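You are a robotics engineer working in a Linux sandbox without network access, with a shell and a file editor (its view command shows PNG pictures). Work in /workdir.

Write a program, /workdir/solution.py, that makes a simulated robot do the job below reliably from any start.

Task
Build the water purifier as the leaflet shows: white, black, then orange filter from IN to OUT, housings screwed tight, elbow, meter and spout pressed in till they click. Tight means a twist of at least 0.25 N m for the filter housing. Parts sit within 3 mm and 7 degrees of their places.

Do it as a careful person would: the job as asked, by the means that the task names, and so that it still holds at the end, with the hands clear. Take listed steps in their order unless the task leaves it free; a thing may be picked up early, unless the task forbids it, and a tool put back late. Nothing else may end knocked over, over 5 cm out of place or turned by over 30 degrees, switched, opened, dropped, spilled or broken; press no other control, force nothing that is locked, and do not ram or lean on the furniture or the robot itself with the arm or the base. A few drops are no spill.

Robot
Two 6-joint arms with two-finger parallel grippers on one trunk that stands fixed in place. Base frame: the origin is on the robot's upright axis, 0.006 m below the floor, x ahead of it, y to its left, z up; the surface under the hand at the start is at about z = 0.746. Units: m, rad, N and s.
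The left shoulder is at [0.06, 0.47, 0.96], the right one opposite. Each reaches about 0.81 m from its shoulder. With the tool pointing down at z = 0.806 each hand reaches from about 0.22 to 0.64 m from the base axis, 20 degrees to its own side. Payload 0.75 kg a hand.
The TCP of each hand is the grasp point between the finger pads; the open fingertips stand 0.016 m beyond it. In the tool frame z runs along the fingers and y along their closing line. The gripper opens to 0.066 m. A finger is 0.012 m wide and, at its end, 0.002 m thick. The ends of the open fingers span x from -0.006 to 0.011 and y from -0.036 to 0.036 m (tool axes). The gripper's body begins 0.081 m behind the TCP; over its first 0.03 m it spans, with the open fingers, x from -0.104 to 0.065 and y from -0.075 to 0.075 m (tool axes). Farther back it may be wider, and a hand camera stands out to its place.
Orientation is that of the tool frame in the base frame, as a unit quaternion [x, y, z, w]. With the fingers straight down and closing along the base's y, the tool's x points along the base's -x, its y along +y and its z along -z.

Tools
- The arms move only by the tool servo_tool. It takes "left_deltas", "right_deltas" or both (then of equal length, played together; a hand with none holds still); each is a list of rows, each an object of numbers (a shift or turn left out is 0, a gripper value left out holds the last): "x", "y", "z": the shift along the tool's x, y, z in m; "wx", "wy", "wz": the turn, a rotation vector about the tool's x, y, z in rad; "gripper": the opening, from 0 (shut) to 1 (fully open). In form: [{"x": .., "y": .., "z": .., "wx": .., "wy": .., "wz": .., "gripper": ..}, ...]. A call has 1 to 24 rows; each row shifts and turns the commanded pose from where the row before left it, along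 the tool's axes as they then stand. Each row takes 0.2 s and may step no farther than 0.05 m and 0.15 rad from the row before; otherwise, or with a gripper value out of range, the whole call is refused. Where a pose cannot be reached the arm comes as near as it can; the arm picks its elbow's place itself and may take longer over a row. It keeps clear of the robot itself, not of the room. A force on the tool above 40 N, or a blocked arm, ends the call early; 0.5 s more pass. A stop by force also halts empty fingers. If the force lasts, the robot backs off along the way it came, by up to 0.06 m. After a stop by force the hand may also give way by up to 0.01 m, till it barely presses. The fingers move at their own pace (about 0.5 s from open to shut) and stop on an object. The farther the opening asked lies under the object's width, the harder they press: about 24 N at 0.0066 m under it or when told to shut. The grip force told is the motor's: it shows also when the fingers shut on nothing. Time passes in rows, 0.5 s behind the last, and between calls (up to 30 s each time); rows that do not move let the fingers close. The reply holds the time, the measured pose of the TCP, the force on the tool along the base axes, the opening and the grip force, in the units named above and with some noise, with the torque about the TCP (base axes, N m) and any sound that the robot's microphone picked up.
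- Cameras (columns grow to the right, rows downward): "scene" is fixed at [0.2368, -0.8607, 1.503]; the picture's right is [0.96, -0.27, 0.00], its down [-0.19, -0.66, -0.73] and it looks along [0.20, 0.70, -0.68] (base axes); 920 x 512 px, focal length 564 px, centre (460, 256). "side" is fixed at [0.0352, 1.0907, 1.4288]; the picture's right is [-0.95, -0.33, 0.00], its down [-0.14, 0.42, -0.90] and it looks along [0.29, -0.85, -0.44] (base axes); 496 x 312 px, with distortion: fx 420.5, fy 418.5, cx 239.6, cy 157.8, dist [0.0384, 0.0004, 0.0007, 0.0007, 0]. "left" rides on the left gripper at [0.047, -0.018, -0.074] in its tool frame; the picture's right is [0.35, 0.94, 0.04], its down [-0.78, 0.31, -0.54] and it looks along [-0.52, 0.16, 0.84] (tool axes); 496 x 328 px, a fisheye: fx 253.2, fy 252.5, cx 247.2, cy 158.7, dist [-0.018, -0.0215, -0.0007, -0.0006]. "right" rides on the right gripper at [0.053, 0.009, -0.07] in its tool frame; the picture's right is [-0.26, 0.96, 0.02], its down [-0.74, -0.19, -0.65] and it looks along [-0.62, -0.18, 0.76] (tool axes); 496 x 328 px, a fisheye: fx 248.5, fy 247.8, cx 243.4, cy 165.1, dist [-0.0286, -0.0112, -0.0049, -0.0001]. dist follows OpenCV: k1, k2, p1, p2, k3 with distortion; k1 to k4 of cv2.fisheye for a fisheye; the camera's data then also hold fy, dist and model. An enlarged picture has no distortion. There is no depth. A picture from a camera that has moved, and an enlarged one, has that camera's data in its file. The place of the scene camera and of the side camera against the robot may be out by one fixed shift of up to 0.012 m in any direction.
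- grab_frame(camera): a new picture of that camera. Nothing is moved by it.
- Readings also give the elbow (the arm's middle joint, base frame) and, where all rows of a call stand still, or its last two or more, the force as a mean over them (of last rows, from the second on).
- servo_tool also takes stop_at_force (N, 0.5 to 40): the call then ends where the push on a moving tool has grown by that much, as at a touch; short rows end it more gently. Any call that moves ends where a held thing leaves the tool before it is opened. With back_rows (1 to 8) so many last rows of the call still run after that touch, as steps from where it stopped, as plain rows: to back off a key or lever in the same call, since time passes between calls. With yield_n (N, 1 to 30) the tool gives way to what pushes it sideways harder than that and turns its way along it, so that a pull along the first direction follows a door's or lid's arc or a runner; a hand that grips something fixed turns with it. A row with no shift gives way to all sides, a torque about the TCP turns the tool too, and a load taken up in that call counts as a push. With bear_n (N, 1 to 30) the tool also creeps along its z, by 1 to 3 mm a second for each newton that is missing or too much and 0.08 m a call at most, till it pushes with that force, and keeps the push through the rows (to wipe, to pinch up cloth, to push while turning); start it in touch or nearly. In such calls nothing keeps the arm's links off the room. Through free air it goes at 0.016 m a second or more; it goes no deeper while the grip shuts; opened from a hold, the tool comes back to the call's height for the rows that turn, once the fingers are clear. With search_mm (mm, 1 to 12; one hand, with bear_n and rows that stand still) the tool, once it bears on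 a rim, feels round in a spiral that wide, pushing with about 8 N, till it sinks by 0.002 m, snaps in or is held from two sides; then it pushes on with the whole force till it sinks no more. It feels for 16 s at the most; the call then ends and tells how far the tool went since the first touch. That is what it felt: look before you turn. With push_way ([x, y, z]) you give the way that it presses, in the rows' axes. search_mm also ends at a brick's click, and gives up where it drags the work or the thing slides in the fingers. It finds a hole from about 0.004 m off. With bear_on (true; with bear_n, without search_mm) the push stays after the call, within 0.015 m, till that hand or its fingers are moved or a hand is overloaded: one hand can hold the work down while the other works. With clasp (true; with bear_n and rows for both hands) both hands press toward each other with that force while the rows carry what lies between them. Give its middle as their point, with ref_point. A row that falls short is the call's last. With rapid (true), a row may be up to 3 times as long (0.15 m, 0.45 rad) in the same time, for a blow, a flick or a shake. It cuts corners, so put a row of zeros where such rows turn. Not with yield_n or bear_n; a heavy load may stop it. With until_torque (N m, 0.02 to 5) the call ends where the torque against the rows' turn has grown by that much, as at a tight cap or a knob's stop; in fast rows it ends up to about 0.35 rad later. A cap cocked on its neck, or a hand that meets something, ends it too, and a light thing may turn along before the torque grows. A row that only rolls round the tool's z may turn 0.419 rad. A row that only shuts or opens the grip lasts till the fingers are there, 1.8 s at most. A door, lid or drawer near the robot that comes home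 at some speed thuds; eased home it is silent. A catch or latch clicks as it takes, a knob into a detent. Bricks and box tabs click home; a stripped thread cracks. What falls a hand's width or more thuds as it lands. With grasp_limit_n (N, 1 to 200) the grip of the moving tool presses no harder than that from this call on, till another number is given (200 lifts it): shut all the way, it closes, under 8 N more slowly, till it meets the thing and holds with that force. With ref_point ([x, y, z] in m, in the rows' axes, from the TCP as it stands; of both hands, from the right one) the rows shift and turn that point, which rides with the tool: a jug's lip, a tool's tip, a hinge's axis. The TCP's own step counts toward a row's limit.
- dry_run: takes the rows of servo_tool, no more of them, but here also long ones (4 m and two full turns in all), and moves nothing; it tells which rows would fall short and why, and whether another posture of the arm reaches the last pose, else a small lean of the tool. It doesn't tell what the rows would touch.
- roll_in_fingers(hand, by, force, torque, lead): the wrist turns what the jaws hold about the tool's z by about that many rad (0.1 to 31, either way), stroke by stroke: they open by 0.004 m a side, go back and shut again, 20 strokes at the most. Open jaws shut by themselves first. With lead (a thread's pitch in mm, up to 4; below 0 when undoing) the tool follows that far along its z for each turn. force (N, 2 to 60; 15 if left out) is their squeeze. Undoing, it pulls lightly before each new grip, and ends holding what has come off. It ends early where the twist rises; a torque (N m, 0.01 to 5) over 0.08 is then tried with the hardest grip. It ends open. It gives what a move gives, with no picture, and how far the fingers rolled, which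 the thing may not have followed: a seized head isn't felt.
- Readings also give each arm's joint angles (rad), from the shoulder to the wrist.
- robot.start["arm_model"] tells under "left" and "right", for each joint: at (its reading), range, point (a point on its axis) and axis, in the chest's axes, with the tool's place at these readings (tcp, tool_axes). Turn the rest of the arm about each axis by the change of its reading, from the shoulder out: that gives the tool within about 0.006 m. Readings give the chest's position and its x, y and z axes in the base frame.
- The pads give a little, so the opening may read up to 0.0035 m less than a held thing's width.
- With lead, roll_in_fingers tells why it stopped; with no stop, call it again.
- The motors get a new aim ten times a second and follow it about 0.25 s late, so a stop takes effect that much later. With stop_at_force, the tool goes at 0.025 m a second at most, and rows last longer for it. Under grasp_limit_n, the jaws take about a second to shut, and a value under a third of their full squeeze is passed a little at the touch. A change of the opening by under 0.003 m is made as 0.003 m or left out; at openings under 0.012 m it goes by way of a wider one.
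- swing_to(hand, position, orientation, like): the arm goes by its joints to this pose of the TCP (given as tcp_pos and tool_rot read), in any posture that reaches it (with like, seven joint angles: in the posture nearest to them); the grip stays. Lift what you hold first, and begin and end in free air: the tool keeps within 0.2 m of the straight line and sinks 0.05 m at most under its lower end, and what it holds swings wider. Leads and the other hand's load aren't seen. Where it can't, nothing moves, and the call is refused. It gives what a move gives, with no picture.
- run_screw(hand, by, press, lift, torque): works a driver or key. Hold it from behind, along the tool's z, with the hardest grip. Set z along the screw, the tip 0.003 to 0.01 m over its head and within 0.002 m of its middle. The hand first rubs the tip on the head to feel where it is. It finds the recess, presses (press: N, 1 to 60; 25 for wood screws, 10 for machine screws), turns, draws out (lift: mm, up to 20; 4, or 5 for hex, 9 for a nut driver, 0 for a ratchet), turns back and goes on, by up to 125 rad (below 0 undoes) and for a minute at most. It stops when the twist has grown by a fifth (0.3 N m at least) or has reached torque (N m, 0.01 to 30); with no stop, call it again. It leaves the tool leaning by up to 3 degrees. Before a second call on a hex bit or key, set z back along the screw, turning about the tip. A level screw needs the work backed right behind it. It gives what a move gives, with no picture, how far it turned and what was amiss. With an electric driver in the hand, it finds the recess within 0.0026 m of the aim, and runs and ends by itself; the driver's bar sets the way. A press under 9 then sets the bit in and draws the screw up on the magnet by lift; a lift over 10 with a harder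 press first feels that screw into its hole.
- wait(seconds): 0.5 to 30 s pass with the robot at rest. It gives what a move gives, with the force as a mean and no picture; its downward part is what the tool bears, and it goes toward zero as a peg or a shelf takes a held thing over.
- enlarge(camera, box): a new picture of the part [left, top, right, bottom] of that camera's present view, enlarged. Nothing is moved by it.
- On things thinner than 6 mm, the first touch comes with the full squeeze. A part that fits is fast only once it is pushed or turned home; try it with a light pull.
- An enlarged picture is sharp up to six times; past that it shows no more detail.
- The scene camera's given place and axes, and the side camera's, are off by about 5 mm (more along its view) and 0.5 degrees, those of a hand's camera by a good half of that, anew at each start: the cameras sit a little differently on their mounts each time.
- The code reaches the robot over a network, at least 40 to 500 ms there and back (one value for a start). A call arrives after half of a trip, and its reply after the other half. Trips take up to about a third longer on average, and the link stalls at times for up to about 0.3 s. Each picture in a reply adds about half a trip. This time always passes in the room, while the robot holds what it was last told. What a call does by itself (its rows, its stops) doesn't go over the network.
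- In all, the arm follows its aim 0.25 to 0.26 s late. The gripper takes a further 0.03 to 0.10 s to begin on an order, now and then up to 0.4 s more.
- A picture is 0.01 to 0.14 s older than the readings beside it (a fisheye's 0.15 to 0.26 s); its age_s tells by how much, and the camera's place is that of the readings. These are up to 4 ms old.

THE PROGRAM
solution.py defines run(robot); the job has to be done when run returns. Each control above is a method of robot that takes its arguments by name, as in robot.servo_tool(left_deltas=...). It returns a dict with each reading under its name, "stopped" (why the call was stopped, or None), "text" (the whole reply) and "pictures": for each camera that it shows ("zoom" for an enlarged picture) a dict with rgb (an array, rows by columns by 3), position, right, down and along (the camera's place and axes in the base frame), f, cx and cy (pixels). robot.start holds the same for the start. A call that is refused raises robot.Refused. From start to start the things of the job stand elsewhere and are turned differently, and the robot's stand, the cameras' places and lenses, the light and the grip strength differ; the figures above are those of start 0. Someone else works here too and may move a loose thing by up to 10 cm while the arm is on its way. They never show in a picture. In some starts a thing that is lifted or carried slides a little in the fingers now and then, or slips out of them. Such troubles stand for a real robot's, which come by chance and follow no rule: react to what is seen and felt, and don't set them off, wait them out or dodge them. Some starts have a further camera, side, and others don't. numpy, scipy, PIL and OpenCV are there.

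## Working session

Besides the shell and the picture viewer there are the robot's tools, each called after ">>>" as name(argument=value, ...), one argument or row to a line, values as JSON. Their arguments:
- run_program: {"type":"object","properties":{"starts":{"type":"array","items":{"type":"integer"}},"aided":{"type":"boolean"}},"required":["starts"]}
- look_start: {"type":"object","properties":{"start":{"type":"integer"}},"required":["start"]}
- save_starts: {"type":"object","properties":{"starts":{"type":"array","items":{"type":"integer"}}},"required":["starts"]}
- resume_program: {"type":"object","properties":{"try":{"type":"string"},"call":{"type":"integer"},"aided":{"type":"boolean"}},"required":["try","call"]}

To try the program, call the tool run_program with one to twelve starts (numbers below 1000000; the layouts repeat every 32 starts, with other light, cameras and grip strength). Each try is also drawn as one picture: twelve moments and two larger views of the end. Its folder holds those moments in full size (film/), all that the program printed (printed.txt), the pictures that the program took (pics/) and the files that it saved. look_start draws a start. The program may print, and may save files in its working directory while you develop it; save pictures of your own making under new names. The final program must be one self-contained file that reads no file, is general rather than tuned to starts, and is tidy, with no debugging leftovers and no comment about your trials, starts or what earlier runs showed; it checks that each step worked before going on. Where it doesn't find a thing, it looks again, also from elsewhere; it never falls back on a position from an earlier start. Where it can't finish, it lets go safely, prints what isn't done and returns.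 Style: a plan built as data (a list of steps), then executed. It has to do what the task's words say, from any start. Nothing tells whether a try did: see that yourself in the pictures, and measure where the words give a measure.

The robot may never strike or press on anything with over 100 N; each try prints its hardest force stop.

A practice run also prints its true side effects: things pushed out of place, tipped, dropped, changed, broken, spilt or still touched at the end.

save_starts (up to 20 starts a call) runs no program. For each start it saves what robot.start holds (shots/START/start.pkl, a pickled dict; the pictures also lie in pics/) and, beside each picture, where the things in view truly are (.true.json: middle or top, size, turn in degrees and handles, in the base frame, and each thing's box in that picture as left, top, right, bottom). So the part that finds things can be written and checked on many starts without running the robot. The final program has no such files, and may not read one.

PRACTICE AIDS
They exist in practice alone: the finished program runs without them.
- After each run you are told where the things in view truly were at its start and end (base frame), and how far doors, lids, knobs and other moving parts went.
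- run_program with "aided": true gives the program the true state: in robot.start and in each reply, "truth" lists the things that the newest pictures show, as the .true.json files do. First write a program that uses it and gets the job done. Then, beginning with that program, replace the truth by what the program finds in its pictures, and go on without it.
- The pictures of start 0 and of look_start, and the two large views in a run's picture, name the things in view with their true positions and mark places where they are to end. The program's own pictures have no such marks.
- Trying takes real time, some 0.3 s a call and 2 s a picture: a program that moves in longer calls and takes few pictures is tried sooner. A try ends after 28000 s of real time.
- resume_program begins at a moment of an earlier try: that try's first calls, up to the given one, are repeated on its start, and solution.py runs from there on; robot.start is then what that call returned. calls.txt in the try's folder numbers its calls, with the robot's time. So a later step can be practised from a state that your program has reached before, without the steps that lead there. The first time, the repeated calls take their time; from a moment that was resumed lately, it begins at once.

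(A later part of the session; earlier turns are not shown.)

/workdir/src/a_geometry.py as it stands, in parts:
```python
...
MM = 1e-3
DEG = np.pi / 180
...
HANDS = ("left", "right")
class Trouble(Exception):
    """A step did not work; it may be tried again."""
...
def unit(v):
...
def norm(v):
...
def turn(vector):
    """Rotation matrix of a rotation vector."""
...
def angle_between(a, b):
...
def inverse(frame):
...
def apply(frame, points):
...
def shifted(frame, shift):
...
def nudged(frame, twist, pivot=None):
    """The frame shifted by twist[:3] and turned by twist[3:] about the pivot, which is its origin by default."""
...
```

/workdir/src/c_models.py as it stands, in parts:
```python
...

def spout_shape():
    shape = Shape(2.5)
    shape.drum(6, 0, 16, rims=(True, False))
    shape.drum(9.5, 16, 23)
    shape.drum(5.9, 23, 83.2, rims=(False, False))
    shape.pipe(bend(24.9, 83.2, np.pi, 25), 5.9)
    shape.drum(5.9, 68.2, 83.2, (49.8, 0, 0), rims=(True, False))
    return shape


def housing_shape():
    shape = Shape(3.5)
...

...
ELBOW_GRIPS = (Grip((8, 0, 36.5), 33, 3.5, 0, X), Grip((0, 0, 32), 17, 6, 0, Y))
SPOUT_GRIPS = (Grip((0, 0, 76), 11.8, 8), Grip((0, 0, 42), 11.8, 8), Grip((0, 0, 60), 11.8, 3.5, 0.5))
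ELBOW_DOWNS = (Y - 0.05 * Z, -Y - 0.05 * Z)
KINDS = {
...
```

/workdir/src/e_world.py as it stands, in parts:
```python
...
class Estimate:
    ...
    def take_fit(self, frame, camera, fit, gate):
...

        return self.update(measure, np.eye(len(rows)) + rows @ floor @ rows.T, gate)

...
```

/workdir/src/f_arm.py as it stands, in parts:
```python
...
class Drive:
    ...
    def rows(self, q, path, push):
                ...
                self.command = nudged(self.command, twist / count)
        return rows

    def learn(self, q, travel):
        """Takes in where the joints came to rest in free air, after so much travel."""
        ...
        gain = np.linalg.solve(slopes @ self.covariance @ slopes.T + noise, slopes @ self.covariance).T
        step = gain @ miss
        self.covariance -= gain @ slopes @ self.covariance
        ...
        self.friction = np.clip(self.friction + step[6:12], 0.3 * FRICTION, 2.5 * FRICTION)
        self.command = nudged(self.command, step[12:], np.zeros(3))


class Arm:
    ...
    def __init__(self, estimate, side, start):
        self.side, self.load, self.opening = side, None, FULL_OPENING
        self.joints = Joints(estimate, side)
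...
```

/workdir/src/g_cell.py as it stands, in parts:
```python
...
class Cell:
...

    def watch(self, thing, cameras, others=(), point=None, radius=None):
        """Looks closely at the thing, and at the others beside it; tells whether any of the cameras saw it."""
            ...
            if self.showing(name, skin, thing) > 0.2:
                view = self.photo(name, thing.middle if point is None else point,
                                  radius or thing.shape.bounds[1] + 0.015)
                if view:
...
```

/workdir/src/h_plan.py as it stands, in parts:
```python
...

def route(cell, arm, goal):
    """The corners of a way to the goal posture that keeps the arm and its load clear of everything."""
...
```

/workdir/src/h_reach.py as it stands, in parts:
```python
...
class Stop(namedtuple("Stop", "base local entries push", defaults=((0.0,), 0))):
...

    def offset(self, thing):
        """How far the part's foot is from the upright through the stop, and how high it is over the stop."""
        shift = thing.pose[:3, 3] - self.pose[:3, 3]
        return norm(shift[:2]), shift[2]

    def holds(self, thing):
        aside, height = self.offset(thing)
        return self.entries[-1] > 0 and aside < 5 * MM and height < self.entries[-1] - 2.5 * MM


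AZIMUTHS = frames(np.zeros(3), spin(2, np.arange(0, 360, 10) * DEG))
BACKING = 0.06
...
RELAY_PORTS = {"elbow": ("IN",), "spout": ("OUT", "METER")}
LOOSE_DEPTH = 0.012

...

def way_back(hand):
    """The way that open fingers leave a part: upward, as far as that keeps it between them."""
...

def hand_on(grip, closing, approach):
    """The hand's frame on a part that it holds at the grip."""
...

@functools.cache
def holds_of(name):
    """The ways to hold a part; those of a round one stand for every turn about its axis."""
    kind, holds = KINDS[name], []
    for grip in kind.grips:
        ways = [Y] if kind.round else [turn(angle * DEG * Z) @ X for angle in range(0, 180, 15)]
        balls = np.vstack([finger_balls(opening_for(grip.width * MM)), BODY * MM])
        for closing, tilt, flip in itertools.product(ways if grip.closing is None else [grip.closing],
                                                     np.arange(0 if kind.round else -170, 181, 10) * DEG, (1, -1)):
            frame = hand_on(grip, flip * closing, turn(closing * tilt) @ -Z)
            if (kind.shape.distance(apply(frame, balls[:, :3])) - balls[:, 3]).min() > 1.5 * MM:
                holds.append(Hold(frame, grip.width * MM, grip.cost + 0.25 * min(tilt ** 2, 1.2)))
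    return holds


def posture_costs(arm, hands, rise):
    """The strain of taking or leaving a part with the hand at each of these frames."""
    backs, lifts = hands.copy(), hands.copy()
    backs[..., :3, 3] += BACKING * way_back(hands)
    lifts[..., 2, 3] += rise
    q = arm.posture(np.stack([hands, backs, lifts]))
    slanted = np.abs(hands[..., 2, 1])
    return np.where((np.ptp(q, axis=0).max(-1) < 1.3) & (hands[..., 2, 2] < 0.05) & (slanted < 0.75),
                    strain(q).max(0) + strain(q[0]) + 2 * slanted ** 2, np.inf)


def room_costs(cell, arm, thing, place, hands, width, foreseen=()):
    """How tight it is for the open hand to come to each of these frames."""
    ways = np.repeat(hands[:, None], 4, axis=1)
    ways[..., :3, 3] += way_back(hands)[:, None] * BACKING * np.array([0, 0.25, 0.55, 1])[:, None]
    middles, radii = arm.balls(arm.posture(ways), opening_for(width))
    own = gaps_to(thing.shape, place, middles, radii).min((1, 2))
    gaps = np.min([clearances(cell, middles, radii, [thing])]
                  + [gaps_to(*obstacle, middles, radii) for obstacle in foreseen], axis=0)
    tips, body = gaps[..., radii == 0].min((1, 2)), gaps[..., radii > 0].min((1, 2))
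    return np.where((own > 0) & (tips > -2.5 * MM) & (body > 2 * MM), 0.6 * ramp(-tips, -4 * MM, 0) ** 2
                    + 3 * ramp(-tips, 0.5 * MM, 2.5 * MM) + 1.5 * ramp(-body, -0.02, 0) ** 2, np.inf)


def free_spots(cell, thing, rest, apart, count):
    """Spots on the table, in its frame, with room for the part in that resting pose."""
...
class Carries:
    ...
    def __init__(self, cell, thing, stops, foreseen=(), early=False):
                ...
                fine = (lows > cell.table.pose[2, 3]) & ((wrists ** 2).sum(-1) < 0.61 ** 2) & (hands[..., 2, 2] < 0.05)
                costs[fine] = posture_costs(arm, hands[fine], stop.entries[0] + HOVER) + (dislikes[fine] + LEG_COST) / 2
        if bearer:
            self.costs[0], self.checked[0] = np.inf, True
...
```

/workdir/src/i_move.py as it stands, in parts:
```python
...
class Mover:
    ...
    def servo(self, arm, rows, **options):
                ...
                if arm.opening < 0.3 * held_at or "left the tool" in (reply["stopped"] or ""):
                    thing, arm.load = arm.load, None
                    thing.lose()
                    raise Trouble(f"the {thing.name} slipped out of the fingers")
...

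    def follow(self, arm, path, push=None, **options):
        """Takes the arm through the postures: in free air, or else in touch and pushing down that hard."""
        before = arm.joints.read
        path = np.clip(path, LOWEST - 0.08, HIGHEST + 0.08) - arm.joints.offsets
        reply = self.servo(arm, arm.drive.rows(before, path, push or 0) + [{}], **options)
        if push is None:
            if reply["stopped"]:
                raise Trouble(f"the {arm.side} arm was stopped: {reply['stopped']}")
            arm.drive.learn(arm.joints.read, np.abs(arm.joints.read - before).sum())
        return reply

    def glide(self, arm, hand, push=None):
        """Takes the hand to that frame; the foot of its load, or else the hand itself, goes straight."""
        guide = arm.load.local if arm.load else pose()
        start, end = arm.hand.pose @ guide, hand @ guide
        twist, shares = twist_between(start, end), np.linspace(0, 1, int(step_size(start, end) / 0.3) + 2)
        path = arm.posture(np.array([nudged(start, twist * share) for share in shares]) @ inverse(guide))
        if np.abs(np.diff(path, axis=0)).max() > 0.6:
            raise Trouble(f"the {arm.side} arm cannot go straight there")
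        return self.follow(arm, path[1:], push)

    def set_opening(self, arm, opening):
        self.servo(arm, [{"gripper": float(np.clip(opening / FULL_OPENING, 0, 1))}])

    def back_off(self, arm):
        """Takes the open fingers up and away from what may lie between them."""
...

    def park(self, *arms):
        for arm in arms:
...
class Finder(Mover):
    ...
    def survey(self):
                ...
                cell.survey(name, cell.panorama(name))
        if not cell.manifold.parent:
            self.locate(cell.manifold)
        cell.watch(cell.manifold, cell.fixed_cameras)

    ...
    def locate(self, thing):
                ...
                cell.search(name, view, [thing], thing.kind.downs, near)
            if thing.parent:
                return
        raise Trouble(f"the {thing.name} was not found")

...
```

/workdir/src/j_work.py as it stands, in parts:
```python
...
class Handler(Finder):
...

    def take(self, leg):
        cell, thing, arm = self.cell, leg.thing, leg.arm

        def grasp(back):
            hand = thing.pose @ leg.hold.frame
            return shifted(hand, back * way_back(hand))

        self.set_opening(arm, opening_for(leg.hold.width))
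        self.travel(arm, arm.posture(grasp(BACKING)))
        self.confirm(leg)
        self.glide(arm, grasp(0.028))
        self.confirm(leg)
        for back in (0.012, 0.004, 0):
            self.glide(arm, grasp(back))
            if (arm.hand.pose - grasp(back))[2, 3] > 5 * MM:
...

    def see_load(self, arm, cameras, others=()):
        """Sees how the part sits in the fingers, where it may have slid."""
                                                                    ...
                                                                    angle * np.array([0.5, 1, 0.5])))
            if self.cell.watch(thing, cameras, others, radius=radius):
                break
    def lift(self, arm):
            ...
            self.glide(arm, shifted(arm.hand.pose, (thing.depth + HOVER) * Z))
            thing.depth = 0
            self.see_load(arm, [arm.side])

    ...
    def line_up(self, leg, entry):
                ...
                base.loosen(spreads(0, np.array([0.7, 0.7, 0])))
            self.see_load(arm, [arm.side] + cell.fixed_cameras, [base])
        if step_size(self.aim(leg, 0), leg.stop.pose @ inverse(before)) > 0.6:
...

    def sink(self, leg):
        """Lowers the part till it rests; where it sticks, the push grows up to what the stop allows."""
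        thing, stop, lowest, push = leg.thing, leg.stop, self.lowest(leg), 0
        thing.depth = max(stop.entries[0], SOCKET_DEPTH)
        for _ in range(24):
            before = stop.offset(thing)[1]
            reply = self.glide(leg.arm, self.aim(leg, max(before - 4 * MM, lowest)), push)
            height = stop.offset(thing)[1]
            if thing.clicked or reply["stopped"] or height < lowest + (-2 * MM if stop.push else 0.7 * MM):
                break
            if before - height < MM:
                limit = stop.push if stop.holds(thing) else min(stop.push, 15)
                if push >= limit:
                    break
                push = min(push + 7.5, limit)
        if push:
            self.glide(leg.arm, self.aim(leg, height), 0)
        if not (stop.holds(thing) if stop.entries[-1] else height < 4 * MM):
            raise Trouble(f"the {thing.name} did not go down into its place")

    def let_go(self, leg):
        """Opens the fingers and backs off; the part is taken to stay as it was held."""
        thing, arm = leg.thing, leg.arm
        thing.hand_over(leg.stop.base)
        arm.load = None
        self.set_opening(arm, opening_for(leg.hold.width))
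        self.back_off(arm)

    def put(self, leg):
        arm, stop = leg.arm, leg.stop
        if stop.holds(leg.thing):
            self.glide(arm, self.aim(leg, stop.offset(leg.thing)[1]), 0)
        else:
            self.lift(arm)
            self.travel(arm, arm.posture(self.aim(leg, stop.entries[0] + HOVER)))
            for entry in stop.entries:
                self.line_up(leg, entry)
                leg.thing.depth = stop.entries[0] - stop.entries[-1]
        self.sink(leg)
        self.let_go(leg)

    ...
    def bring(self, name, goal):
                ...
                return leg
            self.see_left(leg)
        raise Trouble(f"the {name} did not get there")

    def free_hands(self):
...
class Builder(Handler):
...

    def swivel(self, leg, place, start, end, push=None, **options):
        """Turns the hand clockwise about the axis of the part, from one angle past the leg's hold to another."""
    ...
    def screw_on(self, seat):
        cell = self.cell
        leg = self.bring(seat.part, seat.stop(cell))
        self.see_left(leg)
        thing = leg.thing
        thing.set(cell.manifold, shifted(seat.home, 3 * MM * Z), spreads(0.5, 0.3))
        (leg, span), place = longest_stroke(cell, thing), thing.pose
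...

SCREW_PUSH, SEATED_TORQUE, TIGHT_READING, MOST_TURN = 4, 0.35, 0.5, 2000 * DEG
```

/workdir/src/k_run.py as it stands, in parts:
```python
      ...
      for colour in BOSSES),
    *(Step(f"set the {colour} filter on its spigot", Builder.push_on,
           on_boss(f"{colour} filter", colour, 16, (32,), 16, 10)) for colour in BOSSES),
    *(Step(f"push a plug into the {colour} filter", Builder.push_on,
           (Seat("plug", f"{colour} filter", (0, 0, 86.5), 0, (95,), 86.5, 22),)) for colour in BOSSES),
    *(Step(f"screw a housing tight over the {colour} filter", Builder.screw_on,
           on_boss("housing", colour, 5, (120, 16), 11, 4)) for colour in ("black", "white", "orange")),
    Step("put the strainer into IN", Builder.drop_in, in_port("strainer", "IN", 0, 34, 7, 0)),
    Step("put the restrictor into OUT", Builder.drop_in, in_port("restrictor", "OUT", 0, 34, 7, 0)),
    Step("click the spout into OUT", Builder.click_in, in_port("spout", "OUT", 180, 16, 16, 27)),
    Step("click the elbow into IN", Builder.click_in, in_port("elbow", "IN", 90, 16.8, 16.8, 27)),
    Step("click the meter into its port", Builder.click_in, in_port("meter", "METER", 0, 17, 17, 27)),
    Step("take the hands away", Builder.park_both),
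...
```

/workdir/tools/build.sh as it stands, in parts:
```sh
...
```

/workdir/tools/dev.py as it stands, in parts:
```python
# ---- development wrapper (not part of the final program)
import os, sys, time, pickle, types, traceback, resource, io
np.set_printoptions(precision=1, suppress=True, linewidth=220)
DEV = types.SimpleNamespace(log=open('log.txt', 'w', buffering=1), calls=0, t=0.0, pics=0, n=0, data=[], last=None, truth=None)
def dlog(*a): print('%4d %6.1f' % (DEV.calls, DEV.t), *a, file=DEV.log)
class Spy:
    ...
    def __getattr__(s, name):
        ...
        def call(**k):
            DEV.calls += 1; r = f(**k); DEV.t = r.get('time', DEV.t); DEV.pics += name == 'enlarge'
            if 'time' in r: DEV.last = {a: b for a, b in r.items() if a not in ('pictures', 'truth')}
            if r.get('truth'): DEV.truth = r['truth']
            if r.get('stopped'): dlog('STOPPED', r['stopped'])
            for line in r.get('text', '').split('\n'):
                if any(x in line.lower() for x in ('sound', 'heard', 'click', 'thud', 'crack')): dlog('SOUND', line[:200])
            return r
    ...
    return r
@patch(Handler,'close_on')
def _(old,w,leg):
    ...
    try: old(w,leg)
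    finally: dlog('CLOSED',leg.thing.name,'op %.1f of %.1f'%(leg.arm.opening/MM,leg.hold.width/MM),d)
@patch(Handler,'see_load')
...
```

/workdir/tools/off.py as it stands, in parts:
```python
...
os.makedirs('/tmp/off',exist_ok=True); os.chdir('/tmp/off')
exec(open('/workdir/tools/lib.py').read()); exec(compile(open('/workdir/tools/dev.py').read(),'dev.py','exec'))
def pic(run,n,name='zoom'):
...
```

View /workdir/v/a.png

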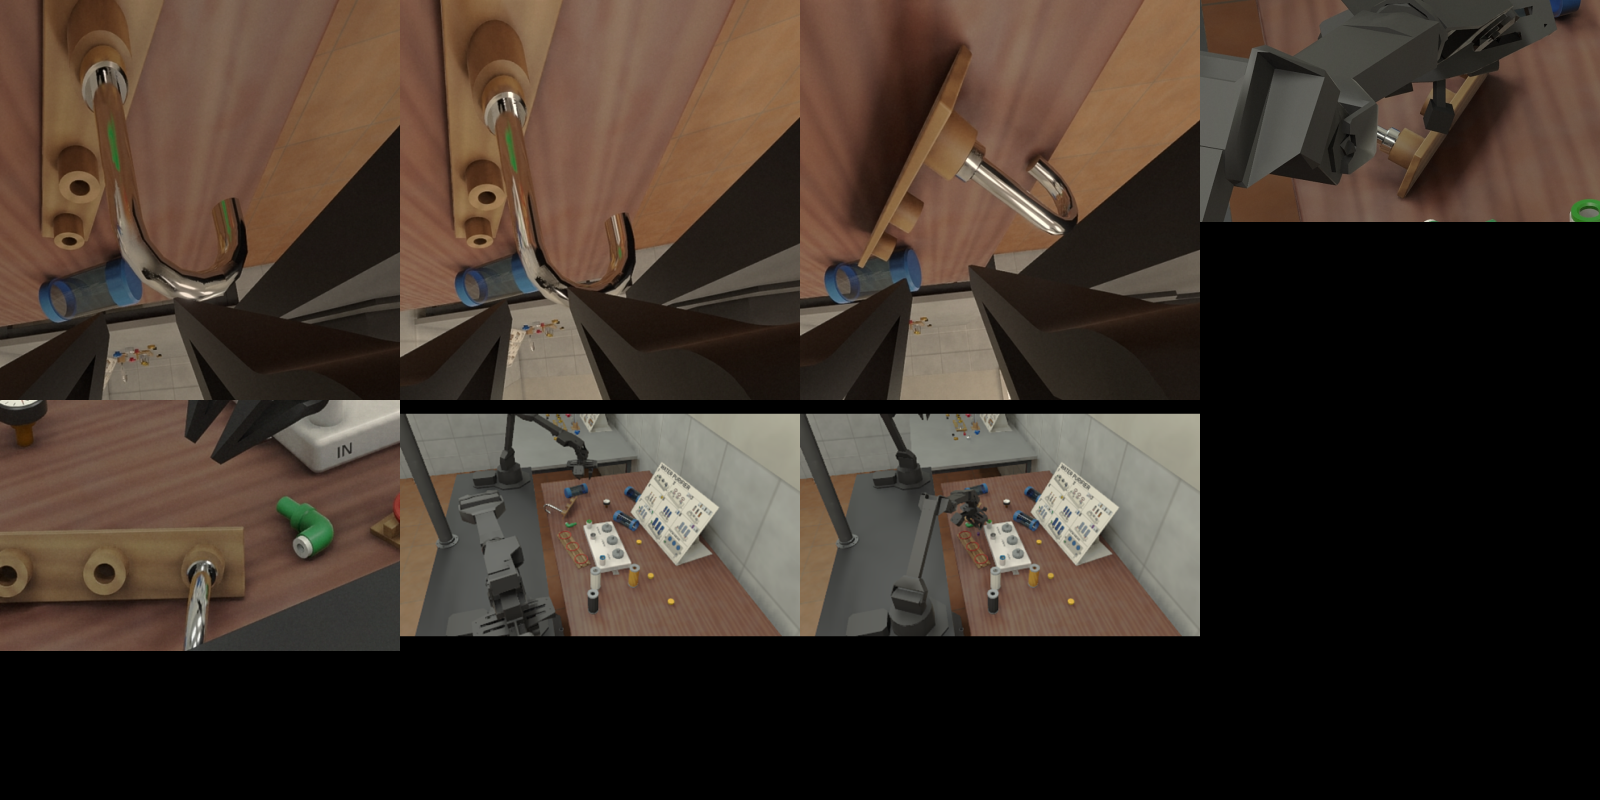

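```bash
cd /workdir && python3 - <<'EOF'
import re,glob,numpy as np
E=[]
for f in glob.glob('runs/0*/log.txt'):
    for l in open(f):
        m=re.search(r'move (\w+) (\d+) err \[(.*?)\]',l)
        if m and 'push' not in l and int(l.split()[0])>95:
            e=np.array(m.group(3).split(),float); E.append((int(m.group(2)),np.linalg.norm(e[:3]),e[2]))
E=np.array(E)
for lo,hi in ((0,2),(2,6),(6,99)):
    s=E[(E[:,0]>lo)&(E[:,0]<=hi)]; print(lo,hi,len(s),np.percentile(s[:,1],[50,90,98,100]).round(1),np.sort(s[:,2])[-6:])
EOF
cat > /tmp/e.py <<'EOF'
exec(open('/workdir/tools/ed.py').read())
between('src/c_models.py','def spout_shape','def housing_shape','''def spout_shape():
    shape = Shape(2.5)
    shape.drum(6, 0, 17, rims=(True, False))
    shape.drum(9.5, 17, 24)
    shape.drum(5.9, 24, 84.1, rims=(False, False))
    shape.pipe(bend(24.9, 84.1, np.pi, 25), 5.9)
    shape.drum(5.9, 69.1, 84.1, (49.8, 0, 0), rims=(True, False))
    return shape


''')
sub('src/c_models.py','SPOUT_GRIPS = (Grip((0, 0, 76), 11.8, 8), Grip((0, 0, 42), 11.8, 8), Grip((0, 0, 60), 11.8, 3.5, 0.5))',
 'SPOUT_GRIPS = (Grip((0, 0, 33), 11.8, 6, floor=25.5), Grip((0, 0, 50), 11.8, 6, 0.6), Grip((0, 0, 76), 11.8, 8, 1.2))')
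sub('src/e_world.py','np.eye(len(rows)) + rows @ floor','9 * np.eye(len(rows)) + rows @ floor')
between('src/h_reach.py','def way_back','def hand_on','''def way_back(name, hand):
    """The shift by which open fingers leave a part: upward, as far as that keeps it between them; but from the spout,
    whose arch may be in that way, they draw straight back."""
    if name == "spout":
        return -0.11 * hand[..., :3, 2]
    closing = hand[..., :3, 1]
    return BACKING * unit(Z - closing * closing[..., 2:] - 0.01 * hand[..., :3, 2])


''')
between('src/h_reach.py','@functools.cache\ndef holds_of','def free_spots','''@functools.cache
def holds_of(name):
    """The ways to hold a part; those of a round one stand for every turn about its axis."""
    kind, holds = KINDS[name], []

    def gap(hand, balls):
        return (kind.shape.distance(apply(hand, balls[:, :3])) - balls[:, 3]).min()

    for grip in kind.grips:
        ways = [Y] if kind.round else [turn(angle * DEG * Z) @ X for angle in range(0, 180, 15)]
        wide, shut = np.vstack([finger_balls(opening_for(grip.width * MM)), BODY * MM]), finger_balls(grip.width * MM)
        for closing, tilt, flip in itertools.product(ways if grip.closing is None else [grip.closing],
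                                                     np.arange(0 if kind.round else -170, 181, 10) * DEG, (1, -1)):
            frame = hand_on(grip, flip * closing, turn(closing * tilt) @ -Z)
            if gap(frame, wide) > 2.5 * MM and gap(frame, shut) > -1.5 * MM:
                holds.append(Hold(frame, grip.width * MM, grip.cost + 0.25 * min(tilt ** 2, 1.2)))
    return holds


def posture_costs(arm, name, hands, rise):
    """The strain of taking or leaving a part with the hand at each of these frames."""
    backs, lifts = hands.copy(), hands.copy()
    backs[..., :3, 3] += way_back(name, hands)
    lifts[..., 2, 3] += rise
    q = arm.posture(np.stack([hands, backs, lifts]))
    slanted = np.abs(hands[..., 2, 1])
    return np.where((np.ptp(q, axis=0).max(-1) < 1.3) & (hands[..., 2, 2] < 0.05) & (slanted < 0.75),
                    strain(q).max(0) + strain(q[0]) + 2 * slanted ** 2, np.inf)


def room_costs(cell, arm, thing, place, hands, width, foreseen=()):
    """How tight it is for the open hand to come to each of these frames."""
    backs = way_back(thing.name, hands)
    shares = np.linspace(0, 1, 12 if thing.name == "spout" else 4) ** 1.3
    ways = np.repeat(hands[:, None], len(shares), axis=1)
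    ways[..., :3, 3] += backs[:, None] * shares[:, None]
    middles, radii = arm.balls(arm.posture(ways), opening_for(width))
    own = gaps_to(thing.shape, place, middles, radii).min((1, 2)) / (opening_for(width) - width) * 2
    gaps = np.min([clearances(cell, middles, radii, [thing])]
                  + [gaps_to(*obstacle, middles, radii) for obstacle in foreseen], axis=0)
    tips, body = gaps[..., radii == 0].min((1, 2)), gaps[..., radii > 0].min((1, 2))
    costs = (3 * ramp(-own, -0.8, 0) ** 2 + 0.6 * ramp(-tips, -4 * MM, 0) ** 2 + 3 * ramp(-tips, 0.5 * MM, 2.5 * MM)
             + 1.5 * ramp(-body, -0.02, 0) ** 2)
    return np.where((own > 0.3) & (tips > -2.5 * MM) & (body > 2 * MM), costs, np.inf)


''')
sub('src/h_reach.py','''                costs[fine] = posture_costs(arm, hands[fine], stop.entries[0] + HOVER) + (dislikes[fine] + LEG_COST) / 2
''','''                costs[fine] = (posture_costs(arm, thing.name, hands[fine], stop.entries[0] + HOVER)
                               + (dislikes[fine] + LEG_COST) / 2)
''')
sub('src/h_reach.py','LOOSE_DEPTH = 0.012','LOOSE_DEPTH = 0.014')
# blocked moves
sub('src/f_arm.py','self.side, self.load, self.opening = side, None, FULL_OPENING','self.side, self.load, self.opening, self.way_out = side, None, FULL_OPENING, None')
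between('src/i_move.py','    def follow(','    def park(','''    def follow(self, arm, path, push=None, **options):
        """Takes the arm through the postures: in free air, or else in touch and pushing down that hard."""
        before = arm.joints.read
        path = np.clip(path, LOWEST - 0.08, HIGHEST + 0.08) - arm.joints.offsets
        reply = self.servo(arm, arm.drive.rows(before, path, push or 0) + [{}], **options)
        if push is None and (reply["stopped"] or not arm.drive.learn(before, arm.joints.read)):
            raise Trouble(f"something held the {arm.side} arm up")
        return reply

    def glide(self, arm, hand, push=None):
        path = straight(arm, hand)
        if path is None:
            raise Trouble(f"the {arm.side} arm cannot go straight there")
        return self.follow(arm, path, push)

    def set_opening(self, arm, opening):
        self.servo(arm, [{"gripper": float(np.clip(opening / FULL_OPENING, 0, 1))}])

    def back_off(self, arm):
        """Takes the empty fingers away from what they were at."""
        if arm.way_out is not None and not arm.load:
            hand, arm.way_out = shifted(arm.hand.pose, arm.way_out), None
            self.glide(arm, hand, 0)

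''')
sub('src/i_move.py','''                    thing, arm.load = arm.load, None
''','''                    thing, arm.load, arm.way_out = arm.load, None, BACKING * Z
''')
sub('src/h_plan.py','def route(','''def straight(arm, hand):
    """The postures, if any, that take the hand to that frame while the foot of its load, or else itself, goes straight."""
    guide = arm.load.local if arm.load else pose()
    start, end = arm.hand.pose @ guide, hand @ guide
    twist, shares = twist_between(start, end), np.linspace(0, 1, int(step_size(start, end) / 0.3) + 2)
    path = arm.posture(np.array([nudged(start, twist * share) for share in shares]) @ inverse(guide))
    return path[1:] if np.abs(np.diff(path, axis=0)).max() < 0.6 else None


def route(''')
between('src/f_arm.py','    def learn(','        step = gain @ miss','''    def learn(self, before, q):
        """Takes in where the joints came to rest after a move, unless the tool is so high that it rests on something."""
        travel = min(0.03 + np.abs(q - before).sum(), 1)
        self.covariance[:6, :6] += np.diag(np.square(1e-3 * np.array([1, 3, 2.5, 2, 2, 1.5]))) * travel
        rates = joint_rates(self.side, q)
        miss = twist_between(tool_at(self.side, q + sag(self.side, q) + self.bias + self.friction * self.way),
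                             self.command)
        slopes = np.c_[rates, rates * self.way, -lever(self.command[:3, 3])]
        noise = JITTER + rates @ np.diag(np.square(self.friction * (1.12 - np.abs(self.way)))) @ rates.T
        spread = slopes @ self.covariance @ slopes.T + noise
        if -miss[2] > 2.5 * MM + 4 * np.sqrt(spread[2, 2]):
            return False
        gain = np.linalg.solve(spread, slopes @ self.covariance).T
''')
sub('src/f_arm.py','''        self.command = nudged(self.command, step[12:], np.zeros(3))
''','''        self.command = nudged(self.command, step[12:], np.zeros(3))
        return True
''')
between('src/j_work.py','    def take(','    def see_load','''    def take(self, leg):
        thing, arm = leg.thing, leg.arm
        way = way_back(thing.name, thing.pose @ leg.hold.frame)
        self.set_opening(arm, opening_for(leg.hold.width))
        self.travel(arm, arm.posture(shifted(thing.pose @ leg.hold.frame, way)))
        arm.way_out = way
        self.confirm(leg)
        for back in [back for back in (0.1, 0.028, 0.012, 0.004, 0) if back < norm(way)]:
            self.glide(arm, shifted(thing.pose @ leg.hold.frame, back * unit(way)))
            if back == 0.028:
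                self.confirm(leg)
        self.close_on(leg)

''')
between('src/j_work.py','    def sink(','    def swivel','''    def sink(self, leg):
        """Lowers the part till it rests; where it sticks, the push grows as far as is safe there."""
        thing, arm, stop, lowest = leg.thing, leg.arm, leg.stop, self.lowest(leg)
        thing.depth, push, trim = max(stop.entries[0], SOCKET_DEPTH), 0, np.zeros(3)
        for _ in range(24):
            before = stop.offset(thing)[2]
            aim = self.aim(leg, before - 2 * MM if push else max(before - 4 * MM, lowest))
            stopped = self.glide(arm, shifted(aim, trim), push)["stopped"]
            aside, height = stop.offset(thing) * (1, 1, 0), stop.offset(thing)[2]
            trim = np.clip(trim - unit(aside) * max(norm(aside) - MM, 0), -3 * MM, 3 * MM)
            if stopped or thing.clicked or height < lowest + (-2 * MM if stop.push else 0.7 * MM):
                break
            if before - height < MM:
                limit = stop.push if height < 3 * MM else np.clip(stop.push, 6, np.inf if stop.holds(thing) else 12)
                if push >= limit:
                    break
                push = min(push + 6, limit)
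        if push:
            self.glide(arm, self.aim(leg, height), 0)
        if not (stop.holds(thing) if stop.entries[-1] else height < 4 * MM):
            raise Trouble(f"the {thing.name} did not go down into its place")

    def let_go(self, leg):
        """Opens the fingers and backs off; the part is taken to stay as it was held."""
        thing, arm = leg.thing, leg.arm
        thing.hand_over(leg.stop.base)
        arm.load, arm.way_out = None, way_back(thing.name, arm.hand.pose)
        self.set_opening(arm, opening_for(leg.hold.width))
        self.back_off(arm)

    def put(self, leg):
        """Brings the held part to the leg's stop; if it stands in that already, it is only turned and pushed."""
        thing, arm, stop = leg.thing, leg.arm, leg.stop
        turning = straight(arm, self.aim(leg, stop.offset(thing)[2])) if stop.holds(thing) else None
        if turning is not None:
            self.follow(arm, turning, 0)
        else:
            self.lift(arm)
            self.travel(arm, arm.posture(self.aim(leg, stop.entries[0] + HOVER)))
            for entry in stop.entries:
                thing.depth = stop.entries[0] - entry
                self.line_up(leg, entry)
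        self.sink(leg)
        self.let_go(leg)

    def carry(self, things, goal):
        """Takes the handiest of the parts one leg toward the goal; gives that leg.

        Where the leg ends is settled only once it is seen how the part really sits in the fingers."""
        cell = self.cell
        thing = next((thing for thing in things if cell.arm_with(thing)), None)
        if not thing:
            leg = next_leg(cell, [thing for thing in things if goal.holds(thing)] or things, goal)[1]
            if not leg:
                raise Trouble(f"no hand can bring the {things[0].name} to its place")
            thing = leg.thing
            self.take(leg)
            if not leg.stop.holds(thing):
                self.lift(leg.arm)
        leg = next_leg(cell, [thing], goal)[1] or resting_leg(cell, thing)
        self.put(leg)
        return leg

    def see_at(self, thing, base, local, doubt):
        """Tells whether the part is seen near that pose on the base; if not, it counts as lost."""
        cell = self.cell
        thing.set(base, local, doubt)
        near = [side for side in HANDS if norm(cell.cameras[side].pose[:3, 3] - thing.middle) < 0.35]
        if base is cell.table:
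            seen = cell.watch(thing, near) or cell.watch(thing, cell.fixed_cameras)
        else:
            seen = cell.watch(thing, cell.fixed_cameras + near, [base], max(0.05, thing.shape.bounds[1] + 0.02))
        if not seen:
            thing.lose()
        return seen

    def see_left(self, leg):
        """Sees whether the part stayed where it was let go."""
        thing, stop = leg.thing, leg.stop
        if stop.base is self.cell.table:
            self.see_at(thing, stop.base, stop.local, rest_doubt(thing.kind, stop.local, 3, 4))
        else:
            self.see_at(thing, stop.base, stop.local, spreads(np.array([1, 1, 3]), np.array([2, 2, 4])))

    def free_hands(self):
        for arm in self.cell.arms.values():
            self.back_off(arm)


# ---------------------------------------------------------------------------------------------------- building

class Seat(namedtuple("Seat", "part base foot yaw entries release push")):
    """Where a part belongs on a base: its foot (mm) and yaw (degrees), the heights at which the foot meets something
    on the way down, the height at which the part is let go, and the hardest push (N) that it gets."""

    @property
    def home(self):
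        return pose(np.array(self.foot) * MM, turn(self.yaw * DEG * Z))

    def stop(self, cell):
        return Stop(cell.named(self.base)[0], shifted(self.home, (self.release - self.foot[2]) * MM * Z),
                    tuple((entry - self.release) * MM for entry in self.entries), self.push)

    def has(self, thing, height=1.8 * MM):
        """Whether the part was seen in the seat, at most so high over its home."""
        off = inverse(self.home) @ thing.local
        yaw = 0 if thing.kind.round else abs(yaw_of(off[:3, 0]))
        return (isinstance(thing.parent, Thing) and thing.parent.name == self.base and norm(off[:2, 3]) < 2.5 * MM
                and off[2, 3] < height and max(angle_between(off[:3, 2], Z), yaw) < 4.5 * DEG)


class Builder(Handler):
    """Fits the parts."""

    def find_again(self, thing, seat):
        """Looks for a lost part: in the seat if it was last seen over that, and then all round."""
        goal = seat.stop(self.cell)
        over = thing.last_seen is not None and norm((thing.last_seen - goal.pose[:3, 3])[:2]) < thing.shape.bounds[1]
        if over and seat.part not in INSERTS and self.see_at(thing, goal.base, seat.home, SEAT_DOUBT):
            thing.depth = max(goal.entries[0], SOCKET_DEPTH)
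        elif not self.locate(thing):
            if not (over and seat.part in INSERTS):
                raise Trouble(f"the {thing.name} was not found")
            thing.set(goal.base, seat.home, SEAT_DOUBT)

    def bring(self, seat, is_there):
        """Carries a part to the seat, leg by leg, till it is seen to be there; gives the part."""
        cell, goal = self.cell, seat.stop(self.cell)
        for _ in range(7):
            things = [thing for thing in cell.named(seat.part) if not thing.fitted]
            for thing in things:
                if not thing.parent:
                    self.find_again(thing, seat)
                if is_there(thing):
                    return thing
            leg = self.carry(things, goal)
            if leg.last and seat.part in INSERTS:
                leg.thing.set(goal.base, seat.home, SEAT_DOUBT)
            elif not (leg.last and seat.part == "ring" and self.see_at(leg.thing, goal.base, seat.home, SEAT_DOUBT)):
                self.see_left(leg)
        raise Trouble(f"the {seat.part} did not get home")

    def place(self, seat):
        self.bring(seat, seat.has).fitted = True

    def click_in(self, seat):
        self.bring(seat, lambda thing: thing.clicked and seat.has(thing)).fitted = True

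''')
sub('src/j_work.py','''        leg = self.bring(seat.part, seat.stop(cell))
        self.see_left(leg)
        thing = leg.thing
''','''        thing = self.bring(seat, lambda housing: seat.has(housing, 9 * MM))
''')
sub('src/j_work.py','''        self.see_left(leg)
        self.check_home(thing, seat)
''','''        thing.fitted = self.see_at(thing, cell.manifold, seat.home, SEAT_DOUBT) and seat.has(thing)
        if not thing.fitted:
            raise Trouble("the housing is not down on its ring")
''')
sub('src/j_work.py','SCREW_PUSH, SEATED','''INSERTS = ("strainer", "restrictor")
SEAT_DOUBT = spreads(np.array([1, 1, 3]), np.array([2, 2, 4]))
SCREW_PUSH, SEATED''')
sub('src/j_work.py','stop.local, spreads(np.array([1, 1, 3]), np.array([2, 2, 4])))','stop.local, SEAT_DOUBT)')
sub('src/j_work.py','cameras, others, radius=radius','cameras, others, radius')
sub('src/j_work.py','[arm.side] + cell.fixed_cameras, [base])','cell.fixed_cameras + [arm.side], [base])')
sub('src/j_work.py','''            thing.depth = 0
''','''            thing.depth, thing.clicked = 0, False
''')
sub('src/g_cell.py','others=(), point=None, radius=None','others=(), radius=None')
sub('src/g_cell.py','''thing.middle if point is None else point,
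                                  radius or''','thing.middle, radius or')
between('src/h_reach.py','    def offset(','AZIMUTHS =','''    def offset(self, thing):
        return thing.pose[:3, 3] - self.pose[:3, 3]

    def holds(self, thing):
        """Whether the part has entered what takes it here."""
        offset = self.offset(thing)
        return self.entries[-1] > 0 and norm(offset[:2]) < 5 * MM and offset[2] < self.entries[-1] - 2.5 * MM


''')
sub('src/i_move.py','''            if thing.parent:
                return
        raise Trouble(f"the {thing.name} was not found")''','''            if thing.parent:
                return True
        return False''')
sub('src/i_move.py','''        if not cell.manifold.parent:
            self.locate(cell.manifold)
''','''        if not (cell.manifold.parent or self.locate(cell.manifold)):
            raise Trouble("the manifold was not found")
''')
between('tools/dev.py',"            for line in r.get('text'","            return r\n","""            if 'time' in r:
                words = set(re.findall('[a-z_]+', r['text'].lower())) | set(r)
                if DEV.words is None: DEV.words = words; dlog('TEXT', r['text'][:1500].replace(chr(10), ' / '))
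                if words - DEV.words: dlog('SOUND', [l[:200] for l in r['text'].split(chr(10)) if set(re.findall('[a-z_]+', l.lower())) - DEV.words], {k: r[k] for k in set(r) - DEV.words})
""")
sub('tools/dev.py','resource, io','resource, io, re'); sub('tools/dev.py','truth=None)','truth=None, words=None)')
sub('tools/dev.py',"@patch(Handler,'close_on')","""@patch(Mover,'set_opening')
def _(old,w,arm,o):
    old(w,arm,o)
    if o==0: DEV.shut=arm.opening
@patch(Handler,'close_on')""")
sub('tools/dev.py',"(leg.arm.opening/MM,leg.hold.width/MM)","(DEV.shut/MM,leg.hold.width/MM)")
sub('src/k_run.py','0, 34, 7, 0','0, 38, 7, 0',0); sub('src/k_run.py','180, 16, 16, 27','180, 17, 17, 30'); sub('src/k_run.py','16.8, 16.8, 27','17, 17, 30'); sub('src/k_run.py','17, 17, 27','17, 17, 30')
sub('src/k_run.py','86.5, 22','86.5, 24'); sub('src/k_run.py','16, 10)','16, 12)')
EOF
python3 /tmp/e.py; cat > /tmp/t.py <<'EOF'
exec(open('/workdir/tools/off.py').read())
Worker=Builder
def desc(C,i,k):
    arm,h=C.options[k]; H=C.stops[i].pose@C.azimuths[C.costs[i,k].argmin()]@h.frame
    return '%d'%tilt_of(H)
def where(c,s): return 'p%d@%d'%(s.local[1,3]/MM,yaw_of(s.local[:3,0])/DEG) if s.base is c.manifold else ('m' if s.local[2,3]>.0298 and s.local[2,2]>.9 else 'L' if s.local[2,2]<.9 else '')
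def fresh(n):
    w=state(f'008_start{n}','cal'); c=w.cell
    for t in c.things: t.depth,t.fitted,t.clicked=SOCKET_DEPTH,False,False
    c.mark_ground(); return w,c
if __name__=='__main__':
 for n in map(int,sys.argv[1:]):
    w,c=fresh(n); out=[]; t0=time.process_time()
    for step in PLAN:
        if not(step.arguments and isinstance(step.arguments[0],Seat)): continue
        seat=step.arguments[0]; name=seat.part; goal=seat.stop(c); res=[]
        ts=[t for t in c.loose if t.name==name]
        if not ts or not goal.base.parent: out.append(name+' missing'); continue
        for relay in (0,1):
            for t in ts:
                C=Carries(c,t,[goal]+(relay_stops(c,t) if relay else [])); cost,leg=C.best(); res.append((cost,t,C))
            cost,t,C=min(res,key=lambda r:r[0])
            if cost<4.3: break
        if cost>3.6 or name=='spout': out.append('%s %.1f'%(name[:3],cost)+('' if cost==np.inf else '('+'|'.join(C.options[k][0].side[0]+desc(C,a,k)+'>'+desc(C,b,k)+(' z%d'%(apply(C.options[k][1].frame,.012*Z)[2]/MM) if name=='spout' else '')+(where(c,C.stops[b]) if b>1 else '') for a,k,b in C.chain()[1])+')'))
        t.set(goal.base,seat.home,spreads(0,0))
    print(n,'%.0fs'%(time.process_time()-t0),' '.join(out))
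EOF
python3 /tmp/t.py 1 3 4 5 6 > /tmp/o1 & python3 /tmp/t.py 7 8 9 11 12 13 > /tmp/o2; wait; cat /tmp/o1 /tmp/o2
```

```text
0 2 195 [0.9 1.9 3.  3.7] [1.8 1.9 1.9 2.2 2.3 2.6]
2 6 82 [ 1.7  5.1  9.9 25.3] [ 1.9  2.3  2.3  2.4  3.  24.1]
6 99 92 [2.  3.9 5.4 8.5] [3.3 3.4 3.5 4.2 6.2 7.9]Traceback (most recent call last):
  File "/tmp/t.py", line 1, in <module>
    exec(open('/workdir/tools/off.py').read())
    ~~~~^^^^^^^^^^^^^^^^^^^^^^^^^^^^^^^^^^^^^^
  File "<string>", line 3, in <module>
  File "<string>", line 3, in <module>
  File "/workdir/src/k_run.py", line 17, in <module>
    PLAN = [
           ^
    ...<17 lines>...
    ]
    ^
  File "/workdir/src/k_run.py", line 21, in <genexpr>
    *(Step(f"lay a ring round the {colour} filter's boss", Builder.drop_in, on_boss("ring", colour, 0, (17,), 17, 0))
                                                           ^^^^^^^^^^^^^^^
AttributeError: type object 'Builder' has no attribute 'drop_in'
Traceback (most recent call last):
  File "/tmp/t.py", line 1, in <module>
    exec(open('/workdir/tools/off.py').read())
    ~~~~^^^^^^^^^^^^^^^^^^^^^^^^^^^^^^^^^^^^^^
  File "<string>", line 3, in <module>
  File "<string>", line 3, in <module>
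  File "/workdir/src/k_run.py", line 17, in <module>
    PLAN = [
           ^
  File "/workdir/src/k_run.py", line 21, in <genexpr>
    *(Step(f"lay a ring round the {colour} filter's boss", Builder.drop_in, on_boss("ring", colour, 0, (17,), 17, 0))
                                                           ^^^^^^^^^^^^^^^
AttributeError: type object 'Builder' has no attribute 'drop_in'
```

```bash
cd /workdir && sed -i 's/Builder.drop_in/Builder.place/; s/Builder.push_on/Builder.place/' src/k_run.py; python3 /tmp/t.py 1 3 4 5 6 > /tmp/o1 2>&1 & python3 /tmp/t.py 7 8 9 11 12 13 > /tmp/o2 2>&1; wait; cat /tmp/o1 /tmp/o2
```

```text
1 5s plu 6.9(l50>50|r29>30) hou inf spo 5.1(l23>20 z30p45@150|r30>29 z47) elb 4.3(l33>60p125@180|l10>10)
3 5s hou 4.6(l10>90|r40>40) str inf spo 2.7(r30>30 z47) elb 5.2(l3>89p125@150|l19>19)
4 6s hou 4.6(r31>80) spo 2.8(r42>40 z50) elbow missing
5 4s hou 4.9(l44>50m|r10>10) res 4.1(l19>19|r10>10) spo 3.3(r39>40 z50) elb 4.6(l14>80p125@-90|l0>0)
6 4s rin 3.6(r50>49) ora 4.6(r50>49) hou 4.3(l40>50|r40>39) hou 4.6(l50>40|r29>29) spo 2.2(r2>0 z31) elb 5.4(l24>70p125@180|l29>30)
7 7s hou 4.5(l22>70|r10>10) res 4.2(l0>0|r19>20) spo 4.4(r43>40 z46) elb 5.5(l14>80p125@-90|l0>0)
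8 7s hou 8.0(l35>30L|l49>40|r0>0) spo 2.8(r39>39 z50) elb 4.5(l33>60p125@180|l10>10)
9 4s bla 4.2(r10>10|l40>40) plu 4.4(r19>19|l29>29) plu 3.9(r49>50) hou 4.2(l41>59) hou 6.7(r41>59|l19>20) hou 9.3(l48>31L|r29>60) str 4.1(r10>10|l10>10) spo 3.2(l40>39 z46) elb 6.0(l4>89p125@180|l20>19)
11 5s hou 4.7(l41>50|r0>0) spo 2.6(r9>10 z31) elb 4.5(l24>70p125@180|r0>0)
12 7s plu 4.9(l0>0|r29>30) hou 6.3(l43>40L|r41>50) spo 4.9(l32>30 z47p45@150|r10>10 z31) elb 5.9(l4>90p125@180|l20>20)
13 7s plu 4.6(l29>29m|r19>19) hou inf spo 2.9(r39>39 z46) elb 4.4(l21>69p125@-90|l0>0)
```

```bash
cd /workdir && cat > exp/f1.py <<'EOF'
ATTEMPTS=2
@patch(Builder,'click_in')
def _(old,w,seat):
    w.bring(seat,lambda t: seat.has(t,4*MM)).fitted=True
    x,y,z=seat.foot; snap(w,seat.part,apply(w.cell.manifold.pose,np.array([x,y,z+17])*MM),.02)
def run(robot):
    run_steps(robot,PLAN[:4]+PLAN[16:18]+[s._replace(action=Builder.click_in) for s in PLAN[18:21]]+PLAN[21:])
EOF
tools/build.sh exp/f1.py
```

```text
2417 solution.py
```

>>> run_program(
  starts=[5,6],
)

```text
start 5: the program ran to its end; ended at 442 s after 332 calls; force stops 0; side effects: none; picture: runs/019_start5/film.png
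truly, at the start (base frame, m): sealing ring middle [0.288, 0.019, 0.76], turned -77.0 degrees; white filter middle [0.36, -0.308, 0.791], turned -105.0 degrees; filter plug middle [0.59, -0.313, 0.752], turned 13.0 degrees; sealing ring middle [0.31, -0.068, 0.76], turned -79.0 degrees; black filter middle [0.327, -0.412, 0.791], turned -60.0 degrees; filter plug middle [0.617, -0.452, 0.752], turned -28.0 degrees; sealing ring middle [0.332, -0.155, 0.76], turned 104.0 degrees; orange filter middle [0.509, -0.328, 0.791], turned -87.0 degrees; filter plug middle [0.612, -0.104, 0.752], turned -151.0 degrees; inlet strainer middle [0.597, -0.173, 0.753], turned -79.0 degrees; flow restrictor middle [0.527, 0.133, 0.753], turned 151.0 degrees; filter housing middle [0.595, 0.045, 0.773], turned -57.0 degrees; filter housing middle [0.404, 0.373, 0.773], turned 14.0 degrees; filter housing middle [0.711, 0.251, 0.773], turned -70.0 degrees; inlet elbow middle [0.329, 0.101, 0.753], turned -76.0 degrees; pressure meter middle [0.542, 0.215, 0.765], turned -55.0 degrees
truly, at the end (base frame, m): sealing ring middle [0.288, 0.019, 0.76], turned -77.0 degrees; white filter middle [0.36, -0.308, 0.791], turned -105.0 degrees; filter plug middle [0.59, -0.313, 0.752], turned 13.0 degrees; sealing ring middle [0.31, -0.068, 0.76], turned -79.0 degrees; black filter middle [0.327, -0.412, 0.791], turned -60.0 degrees; filter plug middle [0.617, -0.452, 0.752], turned -28.0 degrees; sealing ring middle [0.332, -0.155, 0.76], turned 104.0 degrees; orange filter middle [0.509, -0.328, 0.791], turned -87.0 degrees; filter plug middle [0.612, -0.104, 0.752], turned -151.0 degrees; inlet strainer middle [0.408, 0.032, 0.783], turned -88.0 degrees; flow restrictor middle [0.411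, -0.218, 0.783], turned -150.0 degrees; filter housing middle [0.595, 0.045, 0.773], turned -57.0 degrees; filter housing middle [0.404, 0.373, 0.773], turned 14.0 degrees; filter housing middle [0.711, 0.251, 0.773], turned -70.0 degrees; inlet elbow middle [0.408, 0.039, 0.82], turned -89.0 degrees; pressure meter middle [0.409, -0.048, 0.797], turned -15.0 degrees
DONE 209:elbow is not where it was
calls 332 pics 114 sim 442s cpu 21s mem 269MB

start 6: the program ran to its end; ended at 444 s after 309 calls; force stops 0; side effects: none; picture: runs/019_start6/film.png
truly, at the start (base frame, m): sealing ring middle [0.381, -0.022, 0.754], turned 105.0 degrees; white filter middle [0.618, -0.27, 0.785], turned 71.0 degrees; filter plug middle [0.405, -0.273, 0.746], turned -68.0 degrees; sealing ring middle [0.406, -0.114, 0.754], turned -76.0 degrees; black filter middle [0.453, -0.445, 0.785], turned -121.0 degrees; filter plug middle [0.526, -0.415, 0.746], turned -168.0 degrees; sealing ring middle [0.43, -0.201, 0.754], turned 105.0 degrees; orange filter middle [0.713, -0.117, 0.785], turned -107.0 degrees; filter plug middle [0.428, -0.35, 0.746], turned -54.0 degrees; inlet strainer middle [0.366, 0.348, 0.747], turned 93.0 degrees; flow restrictor middle [0.704, -0.559, 0.747], turned -149.0 degrees; filter housing middle [0.659, 0.136, 0.767], turned -65.0 degrees; filter housing middle [0.529, 0.211, 0.767], turned 101.0 degrees; filter housing middle [0.482, 0.408, 0.767], turned 66.0 degrees; inlet elbow middle [0.485, 0.114, 0.747], turned 137.0 degrees; pressure meter middle [0.718, 0.329, 0.759], turned 27.0 degrees
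truly, at the end (base frame, m): sealing ring middle [0.381, -0.022, 0.754], turned 105.0 degrees; white filter middle [0.618, -0.27, 0.785], turned 71.0 degrees; filter plug middle [0.405, -0.273, 0.746], turned -68.0 degrees; sealing ring middle [0.406, -0.114, 0.754], turned -76.0 degrees; black filter middle [0.453, -0.445, 0.785], turned -121.0 degrees; filter plug middle [0.526, -0.415, 0.746], turned -168.0 degrees; sealing ring middle [0.43, -0.201, 0.754], turned 105.0 degrees; orange filter middle [0.713, -0.117, 0.785], turned -107.0 degrees; filter plug middle [0.428, -0.35, 0.746], turned -54.0 degrees; inlet strainer middle [0.494, 0.039, 0.777], turned 179.0 degrees; flow restrictor middle [0.521, -0.209, 0.777], turned -143.0 degrees; filter housing middle [0.659, 0.136, 0.767], turned -65.0 degrees; filter housing middle [0.529, 0.211, 0.767], turned 101.0 degrees; filter housing middle [0.482, 0.408, 0.767], turned 66.0 degrees; inlet elbow middle [0.492, 0.047, 0.814], turned -83.0 degrees; pressure meter middle [0.502, -0.04, 0.791], turned -6.0 degrees
DONE 
calls 309 pics 120 sim 443s cpu 22s mem 284MB
```

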